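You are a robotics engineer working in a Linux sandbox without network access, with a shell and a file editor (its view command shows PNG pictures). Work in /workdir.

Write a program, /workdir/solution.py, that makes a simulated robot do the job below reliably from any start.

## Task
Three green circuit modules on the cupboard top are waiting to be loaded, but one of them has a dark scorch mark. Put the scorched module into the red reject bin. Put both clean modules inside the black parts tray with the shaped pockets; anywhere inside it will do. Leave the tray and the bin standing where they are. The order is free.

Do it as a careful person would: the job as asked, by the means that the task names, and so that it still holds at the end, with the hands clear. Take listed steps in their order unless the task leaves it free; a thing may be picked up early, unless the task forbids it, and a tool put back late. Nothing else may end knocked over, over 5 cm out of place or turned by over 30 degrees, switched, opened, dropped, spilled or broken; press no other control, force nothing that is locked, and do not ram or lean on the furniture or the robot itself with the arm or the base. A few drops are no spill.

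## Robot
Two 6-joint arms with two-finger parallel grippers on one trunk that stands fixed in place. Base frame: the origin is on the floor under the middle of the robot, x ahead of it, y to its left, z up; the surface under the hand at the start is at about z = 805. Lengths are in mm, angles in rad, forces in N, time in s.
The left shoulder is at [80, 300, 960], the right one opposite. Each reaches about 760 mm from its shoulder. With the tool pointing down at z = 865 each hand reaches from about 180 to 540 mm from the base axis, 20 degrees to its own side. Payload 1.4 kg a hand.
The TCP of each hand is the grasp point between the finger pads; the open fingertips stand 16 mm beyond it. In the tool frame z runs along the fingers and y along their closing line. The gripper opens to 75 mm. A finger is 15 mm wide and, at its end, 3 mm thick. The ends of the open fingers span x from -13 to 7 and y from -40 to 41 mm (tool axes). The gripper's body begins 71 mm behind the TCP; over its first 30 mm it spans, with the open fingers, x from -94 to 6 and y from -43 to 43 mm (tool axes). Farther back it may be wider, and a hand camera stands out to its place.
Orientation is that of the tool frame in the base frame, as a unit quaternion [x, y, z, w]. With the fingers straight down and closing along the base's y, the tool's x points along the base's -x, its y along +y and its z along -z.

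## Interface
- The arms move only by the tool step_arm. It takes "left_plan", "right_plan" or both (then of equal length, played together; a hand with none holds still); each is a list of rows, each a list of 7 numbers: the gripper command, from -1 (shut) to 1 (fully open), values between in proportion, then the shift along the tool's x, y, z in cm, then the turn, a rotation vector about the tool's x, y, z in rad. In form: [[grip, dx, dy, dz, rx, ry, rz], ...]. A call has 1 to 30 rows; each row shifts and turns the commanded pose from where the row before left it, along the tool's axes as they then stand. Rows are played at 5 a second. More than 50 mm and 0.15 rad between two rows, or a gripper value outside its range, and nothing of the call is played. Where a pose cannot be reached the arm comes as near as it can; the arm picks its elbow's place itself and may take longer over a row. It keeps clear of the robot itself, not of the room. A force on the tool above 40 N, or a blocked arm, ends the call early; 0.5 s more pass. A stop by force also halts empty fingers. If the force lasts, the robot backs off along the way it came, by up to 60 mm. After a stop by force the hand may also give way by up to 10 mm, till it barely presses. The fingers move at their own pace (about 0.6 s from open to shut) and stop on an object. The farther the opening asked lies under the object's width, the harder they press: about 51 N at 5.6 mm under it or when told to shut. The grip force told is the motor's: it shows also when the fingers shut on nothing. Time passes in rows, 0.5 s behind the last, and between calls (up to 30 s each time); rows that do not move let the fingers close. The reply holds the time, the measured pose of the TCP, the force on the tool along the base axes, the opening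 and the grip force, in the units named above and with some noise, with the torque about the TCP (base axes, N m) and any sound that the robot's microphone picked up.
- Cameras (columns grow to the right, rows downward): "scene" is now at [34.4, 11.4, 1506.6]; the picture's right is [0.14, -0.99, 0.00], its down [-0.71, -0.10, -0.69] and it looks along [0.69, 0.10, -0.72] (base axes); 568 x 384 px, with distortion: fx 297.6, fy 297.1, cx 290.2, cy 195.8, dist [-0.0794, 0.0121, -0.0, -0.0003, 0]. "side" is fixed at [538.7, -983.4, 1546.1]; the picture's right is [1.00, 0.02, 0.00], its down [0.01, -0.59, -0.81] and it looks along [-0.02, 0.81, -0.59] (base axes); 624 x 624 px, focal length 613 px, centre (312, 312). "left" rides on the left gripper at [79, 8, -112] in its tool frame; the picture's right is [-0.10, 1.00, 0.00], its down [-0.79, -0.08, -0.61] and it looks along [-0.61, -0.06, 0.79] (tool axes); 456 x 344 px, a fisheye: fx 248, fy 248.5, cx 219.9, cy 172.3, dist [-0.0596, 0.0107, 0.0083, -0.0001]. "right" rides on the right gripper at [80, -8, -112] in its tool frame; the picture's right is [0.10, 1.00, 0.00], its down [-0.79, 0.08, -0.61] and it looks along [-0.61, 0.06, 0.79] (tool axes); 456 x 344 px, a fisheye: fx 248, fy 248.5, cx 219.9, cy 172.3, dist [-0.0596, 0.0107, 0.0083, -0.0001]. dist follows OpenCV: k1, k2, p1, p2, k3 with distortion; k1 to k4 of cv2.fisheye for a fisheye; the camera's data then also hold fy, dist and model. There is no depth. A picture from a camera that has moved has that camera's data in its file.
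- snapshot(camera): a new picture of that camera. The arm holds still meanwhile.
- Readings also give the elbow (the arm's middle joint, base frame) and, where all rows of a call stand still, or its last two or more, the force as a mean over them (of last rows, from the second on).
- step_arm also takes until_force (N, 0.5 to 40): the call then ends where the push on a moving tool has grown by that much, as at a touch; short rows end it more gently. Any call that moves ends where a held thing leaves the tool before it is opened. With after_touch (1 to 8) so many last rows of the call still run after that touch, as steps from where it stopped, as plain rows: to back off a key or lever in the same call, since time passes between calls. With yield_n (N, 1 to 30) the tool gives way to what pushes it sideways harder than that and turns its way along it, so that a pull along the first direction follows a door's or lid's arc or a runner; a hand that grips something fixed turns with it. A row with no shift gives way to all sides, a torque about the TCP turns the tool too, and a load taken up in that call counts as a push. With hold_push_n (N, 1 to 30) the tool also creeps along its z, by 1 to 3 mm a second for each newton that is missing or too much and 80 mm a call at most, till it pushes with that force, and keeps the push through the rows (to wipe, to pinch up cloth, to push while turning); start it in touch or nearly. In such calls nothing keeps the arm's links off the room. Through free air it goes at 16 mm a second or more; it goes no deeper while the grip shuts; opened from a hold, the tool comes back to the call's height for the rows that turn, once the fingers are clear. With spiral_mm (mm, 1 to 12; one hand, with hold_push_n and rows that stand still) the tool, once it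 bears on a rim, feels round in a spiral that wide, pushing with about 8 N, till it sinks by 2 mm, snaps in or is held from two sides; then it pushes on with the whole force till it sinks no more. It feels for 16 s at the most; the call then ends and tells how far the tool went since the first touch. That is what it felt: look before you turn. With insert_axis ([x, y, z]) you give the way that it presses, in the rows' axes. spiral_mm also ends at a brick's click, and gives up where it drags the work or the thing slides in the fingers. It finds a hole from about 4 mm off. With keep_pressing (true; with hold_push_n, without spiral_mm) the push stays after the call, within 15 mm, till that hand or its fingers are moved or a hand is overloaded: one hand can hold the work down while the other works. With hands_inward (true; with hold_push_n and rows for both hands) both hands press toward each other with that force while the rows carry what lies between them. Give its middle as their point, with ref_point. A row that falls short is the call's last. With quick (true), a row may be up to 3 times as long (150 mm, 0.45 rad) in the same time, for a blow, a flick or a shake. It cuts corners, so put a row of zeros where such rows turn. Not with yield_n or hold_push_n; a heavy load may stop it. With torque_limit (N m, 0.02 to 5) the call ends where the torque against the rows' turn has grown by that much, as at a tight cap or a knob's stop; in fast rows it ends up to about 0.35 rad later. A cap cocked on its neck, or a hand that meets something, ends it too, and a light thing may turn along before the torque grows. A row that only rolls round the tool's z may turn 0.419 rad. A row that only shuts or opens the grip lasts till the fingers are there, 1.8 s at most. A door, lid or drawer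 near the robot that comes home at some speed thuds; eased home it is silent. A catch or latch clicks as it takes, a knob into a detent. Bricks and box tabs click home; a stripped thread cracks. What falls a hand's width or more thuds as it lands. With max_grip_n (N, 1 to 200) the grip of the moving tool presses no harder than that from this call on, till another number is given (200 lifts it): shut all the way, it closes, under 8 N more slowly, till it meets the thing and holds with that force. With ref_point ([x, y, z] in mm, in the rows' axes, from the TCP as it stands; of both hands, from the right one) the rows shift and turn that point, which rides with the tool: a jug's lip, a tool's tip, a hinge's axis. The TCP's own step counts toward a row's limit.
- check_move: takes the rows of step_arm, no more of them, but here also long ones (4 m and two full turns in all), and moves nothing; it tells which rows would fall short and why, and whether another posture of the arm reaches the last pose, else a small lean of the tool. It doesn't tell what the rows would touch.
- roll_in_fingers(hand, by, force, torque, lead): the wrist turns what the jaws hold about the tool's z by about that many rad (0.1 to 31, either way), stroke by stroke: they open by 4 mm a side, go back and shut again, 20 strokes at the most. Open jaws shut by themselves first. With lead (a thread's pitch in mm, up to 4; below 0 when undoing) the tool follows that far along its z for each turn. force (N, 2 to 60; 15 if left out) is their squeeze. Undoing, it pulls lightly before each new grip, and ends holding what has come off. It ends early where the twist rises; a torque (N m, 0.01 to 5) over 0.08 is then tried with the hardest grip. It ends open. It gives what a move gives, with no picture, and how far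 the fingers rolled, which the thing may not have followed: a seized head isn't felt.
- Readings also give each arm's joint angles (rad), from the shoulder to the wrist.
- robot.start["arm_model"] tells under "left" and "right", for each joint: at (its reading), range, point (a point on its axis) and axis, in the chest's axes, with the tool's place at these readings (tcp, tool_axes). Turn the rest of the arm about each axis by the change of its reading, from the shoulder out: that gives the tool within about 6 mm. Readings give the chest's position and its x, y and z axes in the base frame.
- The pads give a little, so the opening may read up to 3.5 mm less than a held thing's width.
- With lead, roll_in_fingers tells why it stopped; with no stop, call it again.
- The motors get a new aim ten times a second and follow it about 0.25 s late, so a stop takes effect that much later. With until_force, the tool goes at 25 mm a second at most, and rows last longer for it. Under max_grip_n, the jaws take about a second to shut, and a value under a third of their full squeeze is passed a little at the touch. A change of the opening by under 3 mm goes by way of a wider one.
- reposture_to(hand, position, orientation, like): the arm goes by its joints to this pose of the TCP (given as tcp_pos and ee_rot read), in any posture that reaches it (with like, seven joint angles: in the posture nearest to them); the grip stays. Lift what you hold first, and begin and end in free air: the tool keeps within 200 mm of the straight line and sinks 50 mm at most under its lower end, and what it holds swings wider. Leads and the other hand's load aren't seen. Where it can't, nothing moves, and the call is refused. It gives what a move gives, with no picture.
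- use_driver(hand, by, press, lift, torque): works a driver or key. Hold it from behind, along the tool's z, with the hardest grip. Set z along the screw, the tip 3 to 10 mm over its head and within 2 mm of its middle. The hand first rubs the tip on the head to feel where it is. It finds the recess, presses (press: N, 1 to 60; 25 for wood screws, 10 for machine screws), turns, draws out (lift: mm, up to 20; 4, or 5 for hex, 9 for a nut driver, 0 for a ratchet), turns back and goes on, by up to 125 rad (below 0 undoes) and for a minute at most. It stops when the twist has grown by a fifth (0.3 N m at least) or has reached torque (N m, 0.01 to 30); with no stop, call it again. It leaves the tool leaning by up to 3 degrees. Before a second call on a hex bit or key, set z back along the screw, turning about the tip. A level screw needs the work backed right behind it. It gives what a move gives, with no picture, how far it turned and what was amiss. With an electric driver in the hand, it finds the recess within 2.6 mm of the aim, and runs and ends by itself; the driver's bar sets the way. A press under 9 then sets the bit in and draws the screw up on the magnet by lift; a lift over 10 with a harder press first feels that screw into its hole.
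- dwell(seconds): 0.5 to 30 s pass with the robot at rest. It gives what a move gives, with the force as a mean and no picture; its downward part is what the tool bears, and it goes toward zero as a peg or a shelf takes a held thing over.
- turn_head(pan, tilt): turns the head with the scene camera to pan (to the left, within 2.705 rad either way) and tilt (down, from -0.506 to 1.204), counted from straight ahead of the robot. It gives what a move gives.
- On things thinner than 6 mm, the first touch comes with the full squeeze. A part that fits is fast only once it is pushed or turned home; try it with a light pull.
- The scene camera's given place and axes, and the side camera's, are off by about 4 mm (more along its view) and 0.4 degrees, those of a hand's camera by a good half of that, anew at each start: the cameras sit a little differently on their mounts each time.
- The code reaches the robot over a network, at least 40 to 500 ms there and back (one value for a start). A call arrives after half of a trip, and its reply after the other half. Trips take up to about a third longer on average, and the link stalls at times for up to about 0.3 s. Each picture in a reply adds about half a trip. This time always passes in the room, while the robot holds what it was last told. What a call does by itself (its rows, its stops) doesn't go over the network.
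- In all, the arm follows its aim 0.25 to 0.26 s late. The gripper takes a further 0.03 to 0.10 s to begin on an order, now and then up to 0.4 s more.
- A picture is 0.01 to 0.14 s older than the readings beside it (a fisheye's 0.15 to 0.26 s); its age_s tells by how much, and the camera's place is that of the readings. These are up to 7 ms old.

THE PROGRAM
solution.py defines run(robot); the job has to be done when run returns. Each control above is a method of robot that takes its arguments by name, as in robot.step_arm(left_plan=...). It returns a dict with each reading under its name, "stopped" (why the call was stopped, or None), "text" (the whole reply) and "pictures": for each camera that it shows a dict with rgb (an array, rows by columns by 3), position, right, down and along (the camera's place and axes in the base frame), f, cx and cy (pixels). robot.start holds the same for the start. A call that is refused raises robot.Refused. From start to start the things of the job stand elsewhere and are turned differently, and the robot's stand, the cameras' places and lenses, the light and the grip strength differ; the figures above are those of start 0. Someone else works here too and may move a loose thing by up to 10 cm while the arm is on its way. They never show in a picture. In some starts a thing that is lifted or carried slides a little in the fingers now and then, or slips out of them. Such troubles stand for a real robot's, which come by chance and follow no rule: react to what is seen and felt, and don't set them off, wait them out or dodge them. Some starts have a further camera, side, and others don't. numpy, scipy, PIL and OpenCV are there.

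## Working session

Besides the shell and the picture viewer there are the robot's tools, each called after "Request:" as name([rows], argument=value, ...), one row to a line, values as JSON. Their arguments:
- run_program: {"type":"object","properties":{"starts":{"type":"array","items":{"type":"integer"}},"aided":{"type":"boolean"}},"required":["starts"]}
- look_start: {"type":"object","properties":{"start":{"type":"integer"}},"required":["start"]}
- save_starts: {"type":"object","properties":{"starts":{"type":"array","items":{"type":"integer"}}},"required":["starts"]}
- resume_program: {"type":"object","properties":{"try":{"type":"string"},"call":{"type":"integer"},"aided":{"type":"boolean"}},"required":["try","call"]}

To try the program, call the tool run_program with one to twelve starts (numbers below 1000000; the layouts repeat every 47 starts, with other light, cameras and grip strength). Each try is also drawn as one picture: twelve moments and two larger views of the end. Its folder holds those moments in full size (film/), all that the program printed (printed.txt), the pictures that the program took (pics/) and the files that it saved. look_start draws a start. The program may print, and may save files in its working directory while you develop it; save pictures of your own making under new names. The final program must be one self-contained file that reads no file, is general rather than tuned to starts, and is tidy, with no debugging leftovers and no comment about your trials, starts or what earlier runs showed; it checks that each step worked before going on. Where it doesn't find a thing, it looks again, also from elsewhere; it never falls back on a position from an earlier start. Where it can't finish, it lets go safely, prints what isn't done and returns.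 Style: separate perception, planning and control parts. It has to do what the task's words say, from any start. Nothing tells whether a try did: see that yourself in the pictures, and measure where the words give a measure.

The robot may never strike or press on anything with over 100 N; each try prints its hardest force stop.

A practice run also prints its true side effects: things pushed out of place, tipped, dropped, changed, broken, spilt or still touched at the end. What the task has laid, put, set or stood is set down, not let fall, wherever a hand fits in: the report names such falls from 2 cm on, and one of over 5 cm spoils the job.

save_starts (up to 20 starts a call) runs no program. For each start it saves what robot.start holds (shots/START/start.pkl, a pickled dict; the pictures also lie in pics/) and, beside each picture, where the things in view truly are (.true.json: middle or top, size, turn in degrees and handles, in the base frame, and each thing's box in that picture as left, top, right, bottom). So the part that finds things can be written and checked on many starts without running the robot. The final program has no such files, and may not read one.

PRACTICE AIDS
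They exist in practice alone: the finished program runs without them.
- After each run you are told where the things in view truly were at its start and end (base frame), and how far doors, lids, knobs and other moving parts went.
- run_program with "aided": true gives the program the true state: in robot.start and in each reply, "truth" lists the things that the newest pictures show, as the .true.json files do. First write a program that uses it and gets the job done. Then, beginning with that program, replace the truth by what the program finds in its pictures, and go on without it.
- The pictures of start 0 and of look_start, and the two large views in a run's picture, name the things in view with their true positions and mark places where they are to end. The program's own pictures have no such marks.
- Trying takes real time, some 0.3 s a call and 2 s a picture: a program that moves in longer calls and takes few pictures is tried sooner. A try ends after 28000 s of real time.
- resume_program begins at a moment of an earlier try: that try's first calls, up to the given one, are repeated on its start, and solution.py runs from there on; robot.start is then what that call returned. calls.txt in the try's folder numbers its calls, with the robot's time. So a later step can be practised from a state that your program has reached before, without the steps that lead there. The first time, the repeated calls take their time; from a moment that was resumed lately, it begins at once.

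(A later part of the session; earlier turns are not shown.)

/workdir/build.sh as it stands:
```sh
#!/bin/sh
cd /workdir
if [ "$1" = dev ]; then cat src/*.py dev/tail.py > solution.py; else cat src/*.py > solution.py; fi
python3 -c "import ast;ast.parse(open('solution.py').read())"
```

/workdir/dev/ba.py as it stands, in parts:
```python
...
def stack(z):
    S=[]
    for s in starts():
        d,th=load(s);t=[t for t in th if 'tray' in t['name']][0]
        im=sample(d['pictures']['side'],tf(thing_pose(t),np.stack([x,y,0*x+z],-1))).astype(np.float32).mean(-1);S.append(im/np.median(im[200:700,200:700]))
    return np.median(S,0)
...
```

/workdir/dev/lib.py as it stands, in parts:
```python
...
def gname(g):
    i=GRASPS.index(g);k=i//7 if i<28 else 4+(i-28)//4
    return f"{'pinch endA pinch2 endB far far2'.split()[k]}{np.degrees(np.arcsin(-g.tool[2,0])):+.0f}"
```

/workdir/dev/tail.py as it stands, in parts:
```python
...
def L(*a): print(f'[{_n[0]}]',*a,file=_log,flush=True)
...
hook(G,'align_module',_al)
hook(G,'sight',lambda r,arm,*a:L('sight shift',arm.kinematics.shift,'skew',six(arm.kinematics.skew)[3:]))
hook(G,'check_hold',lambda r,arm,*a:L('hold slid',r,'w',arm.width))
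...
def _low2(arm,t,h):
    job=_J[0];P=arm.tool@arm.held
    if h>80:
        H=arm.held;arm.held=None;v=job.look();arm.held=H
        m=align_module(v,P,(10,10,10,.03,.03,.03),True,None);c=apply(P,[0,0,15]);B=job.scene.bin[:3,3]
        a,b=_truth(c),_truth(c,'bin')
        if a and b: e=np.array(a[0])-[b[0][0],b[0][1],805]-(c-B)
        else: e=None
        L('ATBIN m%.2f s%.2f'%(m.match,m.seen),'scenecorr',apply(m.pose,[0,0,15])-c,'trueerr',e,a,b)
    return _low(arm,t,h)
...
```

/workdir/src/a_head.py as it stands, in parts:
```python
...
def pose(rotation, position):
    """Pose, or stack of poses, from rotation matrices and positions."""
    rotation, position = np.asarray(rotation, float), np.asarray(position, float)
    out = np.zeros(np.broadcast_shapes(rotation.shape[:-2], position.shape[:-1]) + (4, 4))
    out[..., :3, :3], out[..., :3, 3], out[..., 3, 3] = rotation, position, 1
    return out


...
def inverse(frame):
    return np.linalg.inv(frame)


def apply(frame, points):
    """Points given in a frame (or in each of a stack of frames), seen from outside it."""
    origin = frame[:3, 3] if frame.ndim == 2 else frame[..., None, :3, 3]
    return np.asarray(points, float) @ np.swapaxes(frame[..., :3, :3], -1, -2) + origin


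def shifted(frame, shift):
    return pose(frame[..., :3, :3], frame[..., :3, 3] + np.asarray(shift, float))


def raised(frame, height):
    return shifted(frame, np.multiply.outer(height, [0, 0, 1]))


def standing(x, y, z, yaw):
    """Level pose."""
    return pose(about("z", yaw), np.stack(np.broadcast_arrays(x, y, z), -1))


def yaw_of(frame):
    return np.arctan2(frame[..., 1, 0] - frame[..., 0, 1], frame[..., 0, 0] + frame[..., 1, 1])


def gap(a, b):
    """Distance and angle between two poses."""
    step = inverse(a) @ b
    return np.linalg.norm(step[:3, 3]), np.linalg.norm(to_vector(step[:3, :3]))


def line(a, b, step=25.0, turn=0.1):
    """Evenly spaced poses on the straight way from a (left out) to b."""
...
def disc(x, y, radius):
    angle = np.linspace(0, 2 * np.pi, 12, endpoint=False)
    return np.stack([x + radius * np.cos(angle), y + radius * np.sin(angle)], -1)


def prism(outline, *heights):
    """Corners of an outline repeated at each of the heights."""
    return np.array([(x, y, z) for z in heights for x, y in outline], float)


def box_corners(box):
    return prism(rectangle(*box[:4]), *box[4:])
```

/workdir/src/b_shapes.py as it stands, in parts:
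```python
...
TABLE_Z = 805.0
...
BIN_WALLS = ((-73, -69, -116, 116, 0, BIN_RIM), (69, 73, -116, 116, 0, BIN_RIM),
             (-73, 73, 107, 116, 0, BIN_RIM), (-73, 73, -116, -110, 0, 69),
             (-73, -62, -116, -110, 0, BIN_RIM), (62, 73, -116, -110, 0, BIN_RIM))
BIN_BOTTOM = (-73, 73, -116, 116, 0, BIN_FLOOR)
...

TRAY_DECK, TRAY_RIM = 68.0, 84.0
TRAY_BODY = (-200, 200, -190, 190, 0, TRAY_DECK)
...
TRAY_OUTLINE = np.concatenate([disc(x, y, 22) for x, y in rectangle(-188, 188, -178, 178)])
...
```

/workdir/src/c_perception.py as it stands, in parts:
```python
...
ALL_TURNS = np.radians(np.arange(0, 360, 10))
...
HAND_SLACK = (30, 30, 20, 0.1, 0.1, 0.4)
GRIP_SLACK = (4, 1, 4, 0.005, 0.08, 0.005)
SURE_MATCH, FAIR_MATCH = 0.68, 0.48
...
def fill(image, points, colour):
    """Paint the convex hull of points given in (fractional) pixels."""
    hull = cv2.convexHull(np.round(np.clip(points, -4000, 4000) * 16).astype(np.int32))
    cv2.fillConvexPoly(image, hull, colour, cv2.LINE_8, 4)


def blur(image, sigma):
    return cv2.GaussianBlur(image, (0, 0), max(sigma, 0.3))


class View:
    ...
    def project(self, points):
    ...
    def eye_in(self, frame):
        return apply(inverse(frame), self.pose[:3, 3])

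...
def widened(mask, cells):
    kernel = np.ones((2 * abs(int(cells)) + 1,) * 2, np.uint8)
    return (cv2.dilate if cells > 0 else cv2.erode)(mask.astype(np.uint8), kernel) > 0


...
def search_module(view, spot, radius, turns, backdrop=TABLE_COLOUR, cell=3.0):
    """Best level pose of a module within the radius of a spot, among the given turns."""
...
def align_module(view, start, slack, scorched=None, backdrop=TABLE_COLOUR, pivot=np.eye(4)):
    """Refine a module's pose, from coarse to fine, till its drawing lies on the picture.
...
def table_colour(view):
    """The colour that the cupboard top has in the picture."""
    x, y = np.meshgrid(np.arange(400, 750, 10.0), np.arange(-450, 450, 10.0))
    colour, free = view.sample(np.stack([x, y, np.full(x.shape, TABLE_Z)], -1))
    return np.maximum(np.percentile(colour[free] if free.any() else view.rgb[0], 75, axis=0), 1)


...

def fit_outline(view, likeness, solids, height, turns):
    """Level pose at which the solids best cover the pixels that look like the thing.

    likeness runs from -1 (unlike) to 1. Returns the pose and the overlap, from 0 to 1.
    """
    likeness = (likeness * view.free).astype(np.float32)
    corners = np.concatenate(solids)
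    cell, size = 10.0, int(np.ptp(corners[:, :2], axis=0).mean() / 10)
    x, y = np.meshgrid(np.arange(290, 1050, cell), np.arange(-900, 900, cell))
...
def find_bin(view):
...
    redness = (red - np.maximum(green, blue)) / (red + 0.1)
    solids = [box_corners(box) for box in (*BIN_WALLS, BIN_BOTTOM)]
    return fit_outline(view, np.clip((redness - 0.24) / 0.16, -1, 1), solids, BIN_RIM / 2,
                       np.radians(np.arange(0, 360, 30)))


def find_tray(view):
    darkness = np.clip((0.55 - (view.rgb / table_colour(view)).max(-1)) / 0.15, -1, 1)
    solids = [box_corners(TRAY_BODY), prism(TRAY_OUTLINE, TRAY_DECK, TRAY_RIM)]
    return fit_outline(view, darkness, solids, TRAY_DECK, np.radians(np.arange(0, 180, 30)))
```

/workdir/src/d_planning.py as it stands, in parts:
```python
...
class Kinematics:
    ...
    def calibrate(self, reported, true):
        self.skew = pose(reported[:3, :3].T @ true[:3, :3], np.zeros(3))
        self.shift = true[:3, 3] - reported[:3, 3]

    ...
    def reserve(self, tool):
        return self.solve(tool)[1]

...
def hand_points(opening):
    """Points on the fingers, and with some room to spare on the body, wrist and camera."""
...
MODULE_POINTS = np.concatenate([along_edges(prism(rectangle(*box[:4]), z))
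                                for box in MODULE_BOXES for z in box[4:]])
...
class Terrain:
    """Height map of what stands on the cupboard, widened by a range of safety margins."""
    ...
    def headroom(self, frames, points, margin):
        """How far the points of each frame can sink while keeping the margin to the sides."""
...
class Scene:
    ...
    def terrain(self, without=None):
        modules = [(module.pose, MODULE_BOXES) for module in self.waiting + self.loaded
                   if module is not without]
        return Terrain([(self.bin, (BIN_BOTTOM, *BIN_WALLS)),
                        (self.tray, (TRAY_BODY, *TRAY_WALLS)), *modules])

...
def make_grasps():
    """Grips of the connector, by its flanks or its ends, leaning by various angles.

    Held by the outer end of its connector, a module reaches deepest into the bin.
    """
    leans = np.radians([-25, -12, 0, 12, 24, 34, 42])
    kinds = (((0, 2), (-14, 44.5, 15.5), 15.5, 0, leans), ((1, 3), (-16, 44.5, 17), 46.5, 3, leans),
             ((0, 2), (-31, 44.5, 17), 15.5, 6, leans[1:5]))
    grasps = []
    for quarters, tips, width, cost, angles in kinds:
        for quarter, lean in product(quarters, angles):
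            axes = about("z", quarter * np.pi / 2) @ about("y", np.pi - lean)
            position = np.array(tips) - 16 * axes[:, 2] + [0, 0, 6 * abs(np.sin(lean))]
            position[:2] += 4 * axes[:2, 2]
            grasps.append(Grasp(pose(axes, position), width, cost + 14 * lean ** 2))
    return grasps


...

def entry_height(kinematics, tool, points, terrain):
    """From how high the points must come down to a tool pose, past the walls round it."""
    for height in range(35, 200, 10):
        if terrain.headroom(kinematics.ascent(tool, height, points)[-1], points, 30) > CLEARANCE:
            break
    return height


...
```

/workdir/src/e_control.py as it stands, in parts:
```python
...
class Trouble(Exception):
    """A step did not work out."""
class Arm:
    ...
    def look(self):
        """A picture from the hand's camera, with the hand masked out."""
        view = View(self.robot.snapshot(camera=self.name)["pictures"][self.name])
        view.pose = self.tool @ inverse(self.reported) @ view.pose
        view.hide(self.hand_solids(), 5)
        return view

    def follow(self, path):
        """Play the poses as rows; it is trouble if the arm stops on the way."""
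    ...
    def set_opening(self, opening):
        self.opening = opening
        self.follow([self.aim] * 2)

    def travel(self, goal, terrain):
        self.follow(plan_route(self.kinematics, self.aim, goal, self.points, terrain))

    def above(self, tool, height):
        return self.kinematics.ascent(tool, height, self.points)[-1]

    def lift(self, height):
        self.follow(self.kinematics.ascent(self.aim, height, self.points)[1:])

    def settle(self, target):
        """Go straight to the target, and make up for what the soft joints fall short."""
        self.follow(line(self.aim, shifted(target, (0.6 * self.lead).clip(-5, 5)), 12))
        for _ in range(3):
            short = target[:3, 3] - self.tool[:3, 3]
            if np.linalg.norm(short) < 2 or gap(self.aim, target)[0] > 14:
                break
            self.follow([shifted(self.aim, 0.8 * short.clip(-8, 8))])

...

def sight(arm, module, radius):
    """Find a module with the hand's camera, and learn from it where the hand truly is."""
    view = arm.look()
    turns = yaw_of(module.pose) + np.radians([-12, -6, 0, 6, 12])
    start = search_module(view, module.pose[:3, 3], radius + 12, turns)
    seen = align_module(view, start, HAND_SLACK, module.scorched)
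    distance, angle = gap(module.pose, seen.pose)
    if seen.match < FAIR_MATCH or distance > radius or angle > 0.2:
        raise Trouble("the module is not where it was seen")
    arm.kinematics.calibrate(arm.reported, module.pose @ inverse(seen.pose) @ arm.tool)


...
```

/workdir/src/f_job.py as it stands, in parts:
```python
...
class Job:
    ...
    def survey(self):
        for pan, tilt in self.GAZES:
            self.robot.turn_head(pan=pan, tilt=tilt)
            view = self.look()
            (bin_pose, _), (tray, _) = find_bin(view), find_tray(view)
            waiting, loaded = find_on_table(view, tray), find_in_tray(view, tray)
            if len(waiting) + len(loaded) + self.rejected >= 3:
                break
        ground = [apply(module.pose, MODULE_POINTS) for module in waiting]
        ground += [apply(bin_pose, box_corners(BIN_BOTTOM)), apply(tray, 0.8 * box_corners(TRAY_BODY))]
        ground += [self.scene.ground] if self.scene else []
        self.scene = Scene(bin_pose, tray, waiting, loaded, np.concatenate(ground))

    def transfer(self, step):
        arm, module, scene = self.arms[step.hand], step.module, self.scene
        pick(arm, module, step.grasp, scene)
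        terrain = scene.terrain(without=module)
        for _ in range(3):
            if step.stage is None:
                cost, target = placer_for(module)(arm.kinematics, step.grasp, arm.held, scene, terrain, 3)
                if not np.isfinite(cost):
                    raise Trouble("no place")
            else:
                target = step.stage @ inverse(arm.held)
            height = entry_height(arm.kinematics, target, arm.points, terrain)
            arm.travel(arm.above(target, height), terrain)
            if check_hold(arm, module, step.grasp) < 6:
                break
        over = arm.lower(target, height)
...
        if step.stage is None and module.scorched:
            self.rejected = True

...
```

```bash
cd /workdir && python3 - <<'EOF'
p='src/d_planning.py';s=open(p).read()
s=s.replace('''    kinds = (((0, 2), (-14, 44.5, 15.5), 15.5, 0, leans), ((1, 3), (-16, 44.5, 17), 46.5, 3, leans),
             ((0, 2), (-31, 44.5, 17), 15.5, 6, leans[1:5]))
''','''    kinds = (((0, 2), (-14, 44.5, 15.5), 15.5, 0, leans),
             ((1, 3), (-16, 44.5, 17), 46.5, 3, leans),
             ((1,), (-16, 49, 18), 46.5, 9, leans[1:3]))
''').replace('Held by the outer end of its connector','Held at its very edge')
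s=s.replace('def entry_height(','''def sidestep(frame, terrain):
    """A small shift that takes a module out from under a rim before it is lifted."""
    shifts = np.concatenate([prism(disc(0, 0, radius), 0) for radius in (0, 8, 16)])
    frames = shifted(frame, shifts)
    room = sum(terrain.headroom(frames, MODULE_POINTS, margin) > -1 for margin in range(0, 12, 2))
    return shifts[room.argmax()]


def entry_height(''')
open(p,'w').write(s)
for p in ('dev/lib.py','dev/tail.py'):
    s=open(p).read()
    s=s.replace("k=i//7 if i<28 else 4+(i-28)//4","k=i//7").replace('pinch endA pinch2 endB far far2','pinch pinch2 endA endB deep')
    open(p,'w').write(s)

p='src/c_perception.py';s=open(p).read()
a=s.index('def fit_outline')
s=s[:a]+'''class Silhouette:
    """Finds a level thing by how its convex solids cover the pixels that look like it."""

    FINE = 2

    def __init__(self, view, likeness, solids, turns):
        self.view, self.solids, self.turns = view, solids, turns
        self.likeness = cv2.resize((likeness.clip(-1, 1) * view.free).astype(np.float32), None,
                                   fx=self.FINE, fy=self.FINE, interpolation=cv2.INTER_LINEAR)

    def pixels(self, points):
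        return ((self.view.project(points) + 0.5) * self.FINE - 0.5).astype(np.float32)

    def cover(self, frame):
        mask = np.zeros(self.likeness.shape, np.uint8)
        for solid in self.solids:
            fill(mask, self.pixels(apply(frame, solid)), 1)
        return mask.view(bool)

    def overlap(self, frame):
        """How well the thing at that pose agrees with the picture, from 0 to 1."""
        inside = self.cover(frame)
        around = widened(inside, 8 * self.FINE) & ~inside
        hits = (self.likeness[inside] > 0).sum()
        misses = (self.likeness[inside] < 0).sum() + (self.likeness[around] > 0).sum()
        return hits / max(hits + misses, 0.5 * inside.sum(), 1)

    def refine(self, frame, step, calls):
        """The best pose near the given one, with its score."""
        def frame_of(values):
            return standing(values[0], values[1], TABLE_Z, values[2] / 100)

        values = np.r_[frame[:2, 3], 100 * yaw_of(frame)]
        options = {"initial_simplex": np.vstack([values, values + step * np.eye(3)]),
                   "maxfev": calls, "xatol": 0.2}
        result = minimize(lambda v: -self.likeness[self.cover(frame_of(v))].sum(), values,
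                          method="Nelder-Mead", options=options)
        return frame_of(result.x), -result.fun

    def find(self):
        corners, cell = np.concatenate(self.solids), 10.0
        size = int(np.ptp(corners[:, :2], axis=0).mean() / cell)
        x, y = np.meshgrid(np.arange(290, 1050, cell), np.arange(-900, 900, cell))
        points = np.stack([x, y, np.full(x.shape, TABLE_Z + 65)], -1)
        plan = cv2.remap(self.likeness, self.pixels(points), None, cv2.INTER_LINEAR)
        inner, outer = (cv2.blur(plan, (n, n), borderType=cv2.BORDER_CONSTANT)
                        for n in (size, size + 14))
        at = np.unravel_index((inner - 0.6 * outer).argmax(), plan.shape)
        rough = [self.refine(standing(x[at], y[at], TABLE_Z, yaw), 25, 70) for yaw in self.turns]
        rough.sort(key=lambda fit: -fit[1])
        return max((self.refine(frame, 6, 90) for frame, _ in rough[:3]), key=lambda fit: fit[1])[0]

    def has_left(self, frame):
        """Whether the picture shows the thing clearly elsewhere than at that pose."""
        now = self.refine(frame, 40, 120)[0]
        return gap(frame, now)[0] > 12 and self.overlap(now) > self.overlap(frame) + 0.08


def bin_in(view):
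    red, green, blue = np.moveaxis(view.rgb / table_colour(view), -1, 0)
    redness = (red - np.maximum(green, blue)) / (red + 0.1)
    solids = [box_corners(box) for box in (*BIN_WALLS, BIN_BOTTOM)]
    return Silhouette(view, (redness - 0.24) / 0.16, solids, ALL_TURNS[::3])


def tray_in(view):
    darkness = (0.55 - (view.rgb / table_colour(view)).max(-1)) / 0.15
    solids = [box_corners(TRAY_BODY), prism(TRAY_OUTLINE, TRAY_DECK, TRAY_RIM)]
    return Silhouette(view, darkness, solids, ALL_TURNS[:18:3])


'''
open(p,'w').write(s)

p='src/b_shapes.py';s=open(p).read()
s=s.replace('TRAY_DECK, TRAY_RIM = 68.0','TRAY_DECK, TRAY_RIM = 66.0')
open(p,'w').write(s)

p='src/e_control.py';s=open(p).read()
a=s.index('def sight')
s=s[:a]+'''def sight(arm, module, search=False):
    """Find a module with the hand's camera, and learn from it where the hand truly is."""
    view, start = arm.look(), module.pose
    if search:
        turns = yaw_of(start) + np.radians([-12, -6, 0, 6, 12])
        start = search_module(view, start[:3, 3], 54, turns)
    seen = align_module(view, start, HAND_SLACK, module.scorched)
    if search and seen.match < SURE_MATCH:
        seen = max(seen, align_module(view, module.pose, HAND_SLACK, module.scorched),
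                   key=lambda fit: fit.match)
    tool = module.pose @ inverse(seen.pose) @ arm.tool
    distance, angle = gap(arm.reported if search else arm.tool, tool)
    if seen.match < FAIR_MATCH or distance > (30 if search else 12) or angle > 0.22:
        raise Trouble("the module is not where it was seen")
    arm.kinematics.calibrate(arm.reported, tool)


def check_hold(arm, module, grasp):
    """See how the module sits in the fingers. Returns how far it has slid."""
    view, frame = arm.look(), arm.tool @ arm.held
    eye = view.eye_in(frame)
    trust = 1 if eye[2] > 0.42 * np.linalg.norm(eye) else 0.05     # seen edge-on, it tells little
    seen = align_module(view, frame, trust * np.array(GRIP_SLACK), module.scorched, None,
                        inverse(arm.held))
    if abs(arm.width - grasp.width) > 2.5 or seen.match < 0.3:
        raise Trouble("the module is not in the fingers as it should be")
    before, arm.held = arm.held, inverse(arm.tool) @ seen.pose
    return np.abs(apply(before, MODULE_POINTS) - apply(arm.held, MODULE_POINTS)).max()


def pick(arm, module, grasp, scene):
    target = module.pose @ grasp.tool
    arm.opening = grasp.opening
    arm.travel(arm.above(target, 60), scene.terrain())
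    sight(arm, module, search=True)
    if arm.kinematics.reserve(target) < 0:
        raise Trouble("the module is out of reach for this grasp")
    arm.follow(line(arm.aim, arm.above(target, 24), 12))
    sight(arm, module)
    arm.settle(target)
    sight(arm, module)
    if gap(arm.tool, target)[0] > 3:
        arm.settle(target)
    if gap(arm.tool, target)[0] > 7:
        raise Trouble("the fingers did not get round the module")
    arm.set_opening(0)
    if abs(arm.width - grasp.width) > 2.5:
        raise Trouble("the fingers did not shut on the module as planned")
    arm.held = inverse(grasp.tool)
    aside = sidestep(module.pose, scene.terrain(without=module))
    if aside.any():
        arm.follow(line(arm.aim, raised(shifted(arm.aim, aside), 12), 8))
    arm.lift(42)
    check_hold(arm, module, grasp)


def release(arm, opening, height):
    """Open the fingers, draw them off the module along their length, and rise."""
    arm.set_opening(opening)
    arm.held = None
    back = raised(arm.tool, 10)
    arm.follow([back, *line(back, back @ pose(np.eye(3), [0, 0, -16]), 8)])
    arm.lift(height)


def slide(arm, step, scene):
    target = step.module.pose @ step.tool
    arm.opening = 0
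    arm.travel(arm.above(target, 50), scene.terrain())
    sight(arm, step.module, search=True)
    arm.settle(arm.above(target, 6))
    arm.follow(line(arm.aim, raised(arm.aim, -25), 5))
    pull = step.shift * (1 + 20 / np.linalg.norm(step.shift))
    arm.follow(line(arm.aim, shifted(arm.aim, pull), 8))
    arm.lift(70)


'''
s=s.replace('''        self.follow(line(self.aim, shifted(target, (0.6 * self.lead).clip(-5, 5)), 12))
''','''        if gap(self.tool, target)[0] > 8:
            self.follow(line(self.aim, shifted(target, (0.6 * self.lead).clip(-5, 5)), 12))
''')
open(p,'w').write(s)
p='src/f_job.py';s=open(p).read()
s=s.replace('(bin_pose, _), (tray, _) = find_bin(view), find_tray(view)','bin_pose, tray = bin_in(view).find(), tray_in(view).find()')
s=s.replace('release(arm, step.grasp.opening, height + 30)','release(arm, step.grasp.parting, height + 10)')
open(p,'w').write(s)
p='dev/tail.py';s=open(p).read()
s=s.replace("    if h>80:\n","""    v=job.look()
    for nm,S,F in (('bin',bin_in(v),job.scene.bin),('tray',tray_in(v),job.scene.tray)):
        now=S.refine(F,40,120)[0];L('STILL',nm,'%.2f %.2f %.0f'%(S.overlap(F),S.overlap(now),gap(F,now)[0]))
    if h>80:
        ter=Terrain([(job.scene.bin,BIN_WALLS)]);L('SPARE',ter.headroom(t,hand_points(arm.width+13),8))
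""")
open(p,'w').write(s)
EOF
./build.sh dev
```

```text
(no output)
```

Request:
run_program(starts=[4,5,14,19,7,8], aided=true)

```text
start 4: the program crashed; ended at 24 s after 10 calls; force stops 0; side effects: none; picture: runs/010_start4/film.png
truly, at the start (base frame, mm): scorched control module middle [446.0, -392.0, 820.0], turned -137.0 degrees; red reject bin middle [802.0, -375.0, 867.0], turned 25.0 degrees; control module middle [468.0, -227.0, 820.0], turned -122.0 degrees; high parts tray middle [609.0, 213.0, 847.0], turned -97.0 degrees; control module middle [684.0, -138.0, 820.0], turned 118.0 degrees
truly, at the end (base frame, mm): scorched control module middle [446.0, -392.0, 820.0], turned -137.0 degrees; red reject bin middle [802.0, -375.0, 867.0], turned 25.0 degrees; control module middle [468.0, -227.0, 820.0], turned -122.0 degrees; high parts tray middle [609.0, 213.0, 847.0], turned -97.0 degrees; control module middle [684.0, -138.0, 820.0], turned 118.0 degrees
Traceback (most recent call last):
  File "solution.py", line 1355, in run
    _R[0]=_Count(robot);_run(_R[0])
                        ~~~~^^^^^^^
  File "solution.py", line 1273, in run
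    Job(robot).work()
    ~~~~~~~~~~~~~~~^^
  File "solution.py", line 1263, in work
    self.transfer(step)
    ~~~~~~~~~~~~~^^^^^^
  File "solution.py", line 1228, in transfer
    pick(arm, module, step.grasp, scene)
    ~~~~^^^^^^^^^^^^^^^^^^^^^^^^^^^^^^^^
  File "solution.py", line 1149, in pick
    sight(arm, module, search=True)
    ~~~~~^^^^^^^^^^^^^^^^^^^^^^^^^^
  File "solution.py", line 1297, in g
    after(r,*a,**k);return r
    ~~~~~^^^^^^^^^^
TypeError: <lambda>() got an unexpected keyword argument 'search'

start 5: the program crashed; ended at 24 s after 10 calls; force stops 0; side effects: none; picture: runs/010_start5/film.png
truly, at the start (base frame, mm): scorched control module middle [429.0, -434.0, 820.0], turned -8.0 degrees; red reject bin middle [778.0, -421.0, 867.0], turned 135.0 degrees; control module middle [465.0, -221.0, 820.0], turned 101.0 degrees; high parts tray middle [601.0, 161.0, 847.0], turned -21.0 degrees; control module middle [710.0, -168.0, 820.0], turned 98.0 degrees
truly, at the end (base frame, mm): scorched control module middle [429.0, -434.0, 820.0], turned -8.0 degrees; red reject bin middle [778.0, -421.0, 867.0], turned 135.0 degrees; control module middle [465.0, -221.0, 820.0], turned 101.0 degrees; high parts tray middle [601.0, 161.0, 847.0], turned -21.0 degrees; control module middle [710.0, -168.0, 820.0], turned 98.0 degrees
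Traceback (most recent call last):
  File "solution.py", line 1355, in run
    _R[0]=_Count(robot);_run(_R[0])
                        ~~~~^^^^^^^
  File "solution.py", line 1273, in run
    Job(robot).work()
    ~~~~~~~~~~~~~~~^^
  File "solution.py", line 1263, in work
    self.transfer(step)
    ~~~~~~~~~~~~~^^^^^^
  File "solution.py", line 1228, in transfer
    pick(arm, module, step.grasp, scene)
    ~~~~^^^^^^^^^^^^^^^^^^^^^^^^^^^^^^^^
  File "solution.py", line 1149, in pick
    sight(arm, module, search=True)
    ~~~~~^^^^^^^^^^^^^^^^^^^^^^^^^^
  File "solution.py", line 1297, in g
    after(r,*a,**k);return r
    ~~~~~^^^^^^^^^^
TypeError: <lambda>() got an unexpected keyword argument 'search'

start 14: the program crashed; ended at 25 s after 10 calls; force stops 0; side effects: none; picture: runs/010_start14/film.png
truly, at the start (base frame, mm): scorched control module middle [424.0, -122.0, 820.0], turned -80.0 degrees; red reject bin middle [775.0, -77.0, 867.0], turned -152.0 degrees; control module middle [388.0, 106.0, 820.0], turned 85.0 degrees; high parts tray middle [627.0, 383.0, 847.0], turned 1.0 degrees; control module middle [560.0, 52.0, 820.0], turned 20.0 degrees
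truly, at the end (base frame, mm): scorched control module middle [424.0, -122.0, 820.0], turned -80.0 degrees; red reject bin middle [775.0, -77.0, 867.0], turned -152.0 degrees; control module middle [388.0, 106.0, 820.0], turned 85.0 degrees; high parts tray middle [627.0, 383.0, 847.0], turned 1.0 degrees; control module middle [560.0, 52.0, 820.0], turned 20.0 degrees
Traceback (most recent call last):
  File "solution.py", line 1355, in run
    _R[0]=_Count(robot);_run(_R[0])
                        ~~~~^^^^^^^
  File "solution.py", line 1273, in run
    Job(robot).work()
    ~~~~~~~~~~~~~~~^^
  File "solution.py", line 1263, in work
    self.transfer(step)
    ~~~~~~~~~~~~~^^^^^^
  File "solution.py", line 1228, in transfer
    pick(arm, module, step.grasp, scene)
    ~~~~^^^^^^^^^^^^^^^^^^^^^^^^^^^^^^^^
  File "solution.py", line 1149, in pick
    sight(arm, module, search=True)
    ~~~~~^^^^^^^^^^^^^^^^^^^^^^^^^^
  File "solution.py", line 1297, in g
    after(r,*a,**k);return r
    ~~~~~^^^^^^^^^^
TypeError: <lambda>() got an unexpected keyword argument 'search'

start 19: the program crashed; ended at 25 s after 10 calls; force stops 0; side effects: none; picture: runs/010_start19/film.png
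truly, at the start (base frame, mm): scorched control module middle [369.0, -381.0, 820.0], turned -89.0 degrees; red reject bin middle [806.0, -372.0, 867.0], turned -170.0 degrees; control module middle [437.0, -149.0, 820.0], turned 121.0 degrees; high parts tray middle [583.0, 282.0, 847.0], turned -134.0 degrees; control module middle [637.0, -158.0, 820.0], turned -76.0 degrees
truly, at the end (base frame, mm): scorched control module middle [369.0, -381.0, 820.0], turned -89.0 degrees; red reject bin middle [806.0, -372.0, 867.0], turned -170.0 degrees; control module middle [437.0, -149.0, 820.0], turned 121.0 degrees; high parts tray middle [583.0, 282.0, 847.0], turned -134.0 degrees; control module middle [637.0, -158.0, 820.0], turned -76.0 degrees
Traceback (most recent call last):
  File "solution.py", line 1355, in run
    _R[0]=_Count(robot);_run(_R[0])
                        ~~~~^^^^^^^
  File "solution.py", line 1273, in run
    Job(robot).work()
    ~~~~~~~~~~~~~~~^^
  File "solution.py", line 1263, in work
    self.transfer(step)
    ~~~~~~~~~~~~~^^^^^^
  File "solution.py", line 1228, in transfer
    pick(arm, module, step.grasp, scene)
    ~~~~^^^^^^^^^^^^^^^^^^^^^^^^^^^^^^^^
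  File "solution.py", line 1149, in pick
    sight(arm, module, search=True)
    ~~~~~^^^^^^^^^^^^^^^^^^^^^^^^^^
  File "solution.py", line 1297, in g
    after(r,*a,**k);return r
    ~~~~~^^^^^^^^^^
TypeError: <lambda>() got an unexpected keyword argument 'search'

start 7: the program crashed; ended at 52 s after 20 calls; force stops 0; side effects: none; picture: runs/010_start7/film.png
truly, at the start (base frame, mm): scorched control module middle [461.0, -116.0, 820.0], turned 93.0 degrees; red reject bin middle [662.0, -183.0, 867.0], turned 156.0 degrees; control module middle [431.0, 59.0, 820.0], turned 77.0 degrees; high parts tray middle [681.0, 482.0, 847.0], turned -85.0 degrees; control module middle [683.0, 69.0, 820.0], turned 44.0 degrees
truly, at the end (base frame, mm): scorched control module middle [461.0, -116.0, 820.0], turned 93.0 degrees; red reject bin middle [662.0, -183.0, 867.0], turned 156.0 degrees; control module middle [499.0, 23.0, 820.0], turned 76.0 degrees; high parts tray middle [681.0, 482.0, 847.0], turned -85.0 degrees; control module middle [683.0, 69.0, 820.0], turned 44.0 degrees
the module is not where it was seen
Traceback (most recent call last):
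  File "solution.py", line 1355, in run
    _R[0]=_Count(robot);_run(_R[0])
                        ~~~~^^^^^^^
  File "solution.py", line 1273, in run
    Job(robot).work()
    ~~~~~~~~~~~~~~~^^
  File "solution.py", line 1263, in work
    self.transfer(step)
    ~~~~~~~~~~~~~^^^^^^
  File "solution.py", line 1228, in transfer
    pick(arm, module, step.grasp, scene)
    ~~~~^^^^^^^^^^^^^^^^^^^^^^^^^^^^^^^^
  File "solution.py", line 1149, in pick
    sight(arm, module, search=True)
    ~~~~~^^^^^^^^^^^^^^^^^^^^^^^^^^
  File "solution.py", line 1297, in g
    after(r,*a,**k);return r
    ~~~~~^^^^^^^^^^
TypeError: <lambda>() got an unexpected keyword argument 'search'

start 8: the program crashed; ended at 23 s after 10 calls; force stops 0; side effects: none; picture: runs/010_start8/film.png
truly, at the start (base frame, mm): scorched control module middle [457.0, -308.0, 820.0], turned 66.0 degrees; red reject bin middle [761.0, -318.0, 867.0], turned -3.0 degrees; control module middle [408.0, -10.0, 820.0], turned 172.0 degrees; high parts tray middle [567.0, 316.0, 847.0], turned 82.0 degrees; control module middle [718.0, -27.0, 820.0], turned 87.0 degrees
truly, at the end (base frame, mm): scorched control module middle [457.0, -308.0, 820.0], turned 66.0 degrees; red reject bin middle [761.0, -318.0, 867.0], turned -3.0 degrees; control module middle [408.0, -10.0, 820.0], turned 172.0 degrees; high parts tray middle [567.0, 316.0, 847.0], turned 82.0 degrees; control module middle [718.0, -27.0, 820.0], turned 87.0 degrees
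Traceback (most recent call last):
  File "solution.py", line 1355, in run
    _R[0]=_Count(robot);_run(_R[0])
                        ~~~~^^^^^^^
  File "solution.py", line 1273, in run
    Job(robot).work()
    ~~~~~~~~~~~~~~~^^
  File "solution.py", line 1263, in work
    self.transfer(step)
    ~~~~~~~~~~~~~^^^^^^
  File "solution.py", line 1228, in transfer
    pick(arm, module, step.grasp, scene)
    ~~~~^^^^^^^^^^^^^^^^^^^^^^^^^^^^^^^^
  File "solution.py", line 1149, in pick
    sight(arm, module, search=True)
    ~~~~~^^^^^^^^^^^^^^^^^^^^^^^^^^
  File "solution.py", line 1297, in g
    after(r,*a,**k);return r
    ~~~~~^^^^^^^^^^
TypeError: <lambda>() got an unexpected keyword argument 'search'
```

```bash
cd /workdir && sed -i "s/lambda r,arm,\*a:L('sight/lambda r,arm,*a,**k:L('sight/" dev/tail.py && ./build.sh dev; wc -l src/*
```

```text
  109 src/a_head.py
   75 src/b_shapes.py
  347 src/c_perception.py
  432 src/d_planning.py
  228 src/e_control.py
   82 src/f_job.py
 1273 total
```

Request:
run_program(starts=[4,14,19], aided=true)

```text
start 4: the program ran to its end; ended at 317 s after 214 calls; force stops 0; side effects: none; picture: runs/011_start4/film.png
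truly, at the start (base frame, mm): scorched control module middle [446.0, -392.0, 820.0], turned -137.0 degrees; red reject bin middle [802.0, -375.0, 867.0], turned 25.0 degrees; control module middle [468.0, -227.0, 820.0], turned -122.0 degrees; high parts tray middle [609.0, 213.0, 847.0], turned -97.0 degrees; control module middle [684.0, -138.0, 820.0], turned 118.0 degrees
truly, at the end (base frame, mm): scorched control module middle [802.0, -381.0, 824.0], turned -60.0 degrees; red reject bin middle [803.0, -375.0, 867.0], turned 25.0 degrees; control module middle [555.0, 149.0, 886.0], turned 36.0 degrees; high parts tray middle [609.0, 213.0, 847.0], turned -97.0 degrees; control module middle [591.0, 286.0, 886.0], turned -147.0 degrees
truly, parts that move: right stock cupboard door turns from 0 (shut) to 88 (open) degrees: 0 at the start, 0 to 0 on the way, 0 at the end
the module is out of reach for this grasp
the module is not in the fingers as it should be

start 14: the program ran to its end; ended at 321 s after 164 calls; force stops 0; side effects: none; picture: runs/011_start14/film.png
truly, at the start (base frame, mm): scorched control module middle [424.0, -122.0, 820.0], turned -80.0 degrees; red reject bin middle [775.0, -77.0, 867.0], turned -152.0 degrees; control module middle [388.0, 106.0, 820.0], turned 85.0 degrees; high parts tray middle [627.0, 383.0, 847.0], turned 1.0 degrees; control module middle [560.0, 52.0, 820.0], turned 20.0 degrees
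truly, at the end (base frame, mm): scorched control module middle [715.0, -5.0, 846.0], turned -152.0 degrees; red reject bin middle [775.0, -78.0, 867.0], turned -152.0 degrees; control module middle [531.0, 309.0, 882.0], turned 134.0 degrees; high parts tray middle [627.0, 383.0, 847.0], turned 1.0 degrees; control module middle [555.0, 288.0, 899.0], turned 44.0 degrees
the module is not where it was seen
the left arm stopped: stopped in row 4 (left hand): the held thing left the tool; the commanded pose is now the measured one

start 19: the program ran to its end; ended at 192 s after 126 calls; force stops 0; side effects: none; picture: runs/011_start19/film.png
truly, at the start (base frame, mm): scorched control module middle [369.0, -381.0, 820.0], turned -89.0 degrees; red reject bin middle [806.0, -372.0, 867.0], turned -170.0 degrees; control module middle [437.0, -149.0, 820.0], turned 121.0 degrees; high parts tray middle [583.0, 282.0, 847.0], turned -134.0 degrees; control module middle [637.0, -158.0, 820.0], turned -76.0 degrees
truly, at the end (base frame, mm): scorched control module middle [797.0, -318.0, 824.0], turned -82.0 degrees; red reject bin middle [807.0, -372.0, 867.0], turned -170.0 degrees; control module middle [530.0, 300.0, 886.0], turned -178.0 degrees; high parts tray middle [583.0, 282.0, 847.0], turned -135.0 degrees; control module middle [636.0, 340.0, 886.0], turned 7.0 degrees
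the module is not in the fingers as it should be
```

```bash
cd /workdir && grep -hE "SPARE|ATBIN|STILL" runs/011*/log.txt | cut -c1-100 | grep -vE "STILL.* [0-5]$"; grep -h "lower over" runs/011*/log.txt | grep -E "tilt [2-9][0-9]"; echo; grep -vE "   move|align|STILL|settle" runs/011_start14/log.txt | cut -c1-150 | tail -n +5
```

```text
[21] STILL tray 0.64 0.63 8
[112] SPARE 16.46261924635371
[117] ATBIN m0.78 s0.73 scenecorr [-12.6  -5.8 -13. ] trueerr [ -3.3  -7.5 -16.2] ([726.0, -18.0, 10
[145] STILL tray 0.85 0.84 8
[26] SPARE 12.04526921182503
[31] ATBIN m0.00 s0.00 scenecorr [0. 0. 0.] trueerr [ -5.    4.  -10.3] ([769.0, -323.0, 961.0], -92
[89] STILL bin 0.71 0.70 6
[80] SPARE 5.858261680709234
[85] ATBIN m0.83 s0.30 scenecorr [-3.5 -5.1 -1. ] trueerr [-0.7 -8.2 -1.6] ([756.0, -373.0, 1014.0],
[40] lower over 9.425699472021961 pred [ 788.5 -333.6  880. ] yaw -88 tilt 74 low 819 true ([786.0, -325.0, 870.0], -91.0, 74, [809.0, 931.0])
[96] lower over 2.9392492266616728 pred [ 785.8 -376.2  871. ] yaw -75 tilt 76 low 810 true ([775.0, -374.0, 871.0], -80.0, 79, [809.0, 933.0])

[8] PLAN Transfer left c [388.6 106.4 805.   86. ] $7 pinch2+12 None
[10] sight shift [ 2.7  8.7 -4.7] skew [ 1.7  0.8 -1.2]
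[12] sight shift [ 2.3  8.2 -5.3] skew [ 1.1  1.2 -1.3]
[15] sight shift [ 2.2  7.4 -6.3] skew [ 0.4  1.3 -1.6]
[18] hold slid 2.3144060411549106 w 15.2
[20] hold slid 1.0977565254915334 w 15.2
[27] lower over -3.0775167750158516 pred [542.8 320.3 882.5] yaw 138 tilt 0 low 867 true ([539.0, 312.0, 887.0], 137.0, 0, [871.0, 902.0])
[40] SURVEY bin [ 784.   -77.3  805.  -151.5] tray [629.5 377.5 805.   91.4]
[40]    wait [562.5  53.  805.   20.4] m0.91 s1.00 sh0.97
[40]    wait [ 426.  -121.9  805.   -80.2] m0.90 s1.00 sh0.31
[40] PLAN Transfer right S [ 426.  -121.9  805.   -80.2] $61 pinch+0 [433.5 -75.5 805.  -22.7]
[42] sight shift [-0.3  0.8  0.5] skew [-1.4 -0.2  0.2]
[44] TROUBLE in sight the module is not where it was seen
[57] SURVEY bin [ 783.5  -77.4  805.  -151.7] tray [629.6 377.4 805.   91.8]
[57]    wait [562.4  52.8 805.   20.2] m0.91 s1.00 sh0.94
[57]    wait [468.2 -74.5 805.  -81.2] m0.89 s1.00 sh0.29
[57] PLAN Transfer right S [468.2 -74.5 805.  -81.2] $58 pinch-12 [457.2 -54.4 805.  110.2]
[59] sight shift [-3.7  0.5  6.9] skew [-4.2  0.  -0.4]
[61] sight shift [ 2.   1.7 -3.2] skew [0.5 0.1 0.4]
[65] sight shift [1.7 2.3 1.7] skew [-2.7 -0.6 -0.5]
[71] hold slid 4.343229226460121 w 15.8
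[74] hold slid 4.316392567571654 w 15.8
[82] lower over 5.8542382819820205 pred [459.1 -56.7 827.8] yaw 110 tilt 2 low 811 true ([458.0, -64.0, 822.0], 110.0, 2, [804.0, 840.0])
[96] SURVEY bin [ 783.   -77.4  805.  -151.7] tray [629.9 377.5 805.   91.5]
[96]    wait [562.3  52.9 805.   20.4] m0.91 s1.00 sh0.96
[96]    wait [459.9 -65.  805.  109.8] m0.91 s1.00 sh0.28
[96] PLAN Transfer left S [459.9 -65.  805.  109.8] $43 endA-25 None
[98] sight shift [10.7  8.8 -3. ] skew [ 2.1 -1.5 -0.2]
[100] sight shift [10.7 10.  -4.3] skew [ 1.9 -1.4 -0.2]
[105] sight shift [ 9.9 10.2  0.9] skew [-0.2 -4.1 -1.3]
[108] hold slid 1.3235297575195375 w 45.1
[111] hold slid 4.14459735465428 w 45.1
[112] SPARE 16.46261924635371
[117] ATBIN m0.78 s0.73 scenecorr [-12.6  -5.8 -13. ] trueerr [ -3.3  -7.5 -16.2] ([726.0, -18.0, 1002.0], -132.0, 104, [944.0, 1060.0]) ([775.0, -77.
[118] SOUND heard: thud
[118] TROUBLE in follow the left arm stopped: stopped in row 4 (left hand): the held thing left the tool; the commanded pose is now the measured one
[118] TROUBLE in lower the left arm stopped: stopped in row 4 (left hand): the held thing left the tool; the commanded pose is now the measured one
[131] SURVEY bin [ 783.1  -78.   805.  -151.5] tray [629.6 376.9 805.   91.7]
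[131]    wait [562.3  52.9 805.   20.2] m0.91 s1.00 sh0.98
[131] PLAN Transfer left c [562.3  52.9 805.   20.2] $10 pinch+24 None
[133] sight shift [ 2.2  3.2 -5.7] skew [-2.1  0.2  0.1]
[135] sight shift [ 2.9  3.8 -6.9] skew [-1.5  0.5  0.4]
[139] sight shift [ 3.2  4.3 -6.1] skew [-1.7  0.4  0.4]
[142] hold slid 1.391263752798146 w 15.4
[144] hold slid 2.441165741690064 w 15.4
[151] lower over 14.415043092567316 pred [572.3 305.8 899.4] yaw 45 tilt 1 low 883 true ([569.0, 300.0, 903.0], 45.0, 2, [885.0, 920.0])
[164] SURVEY bin [ 783.5  -77.9  805.  -151.5] tray [629.3 377.1 805.   91.7]
```

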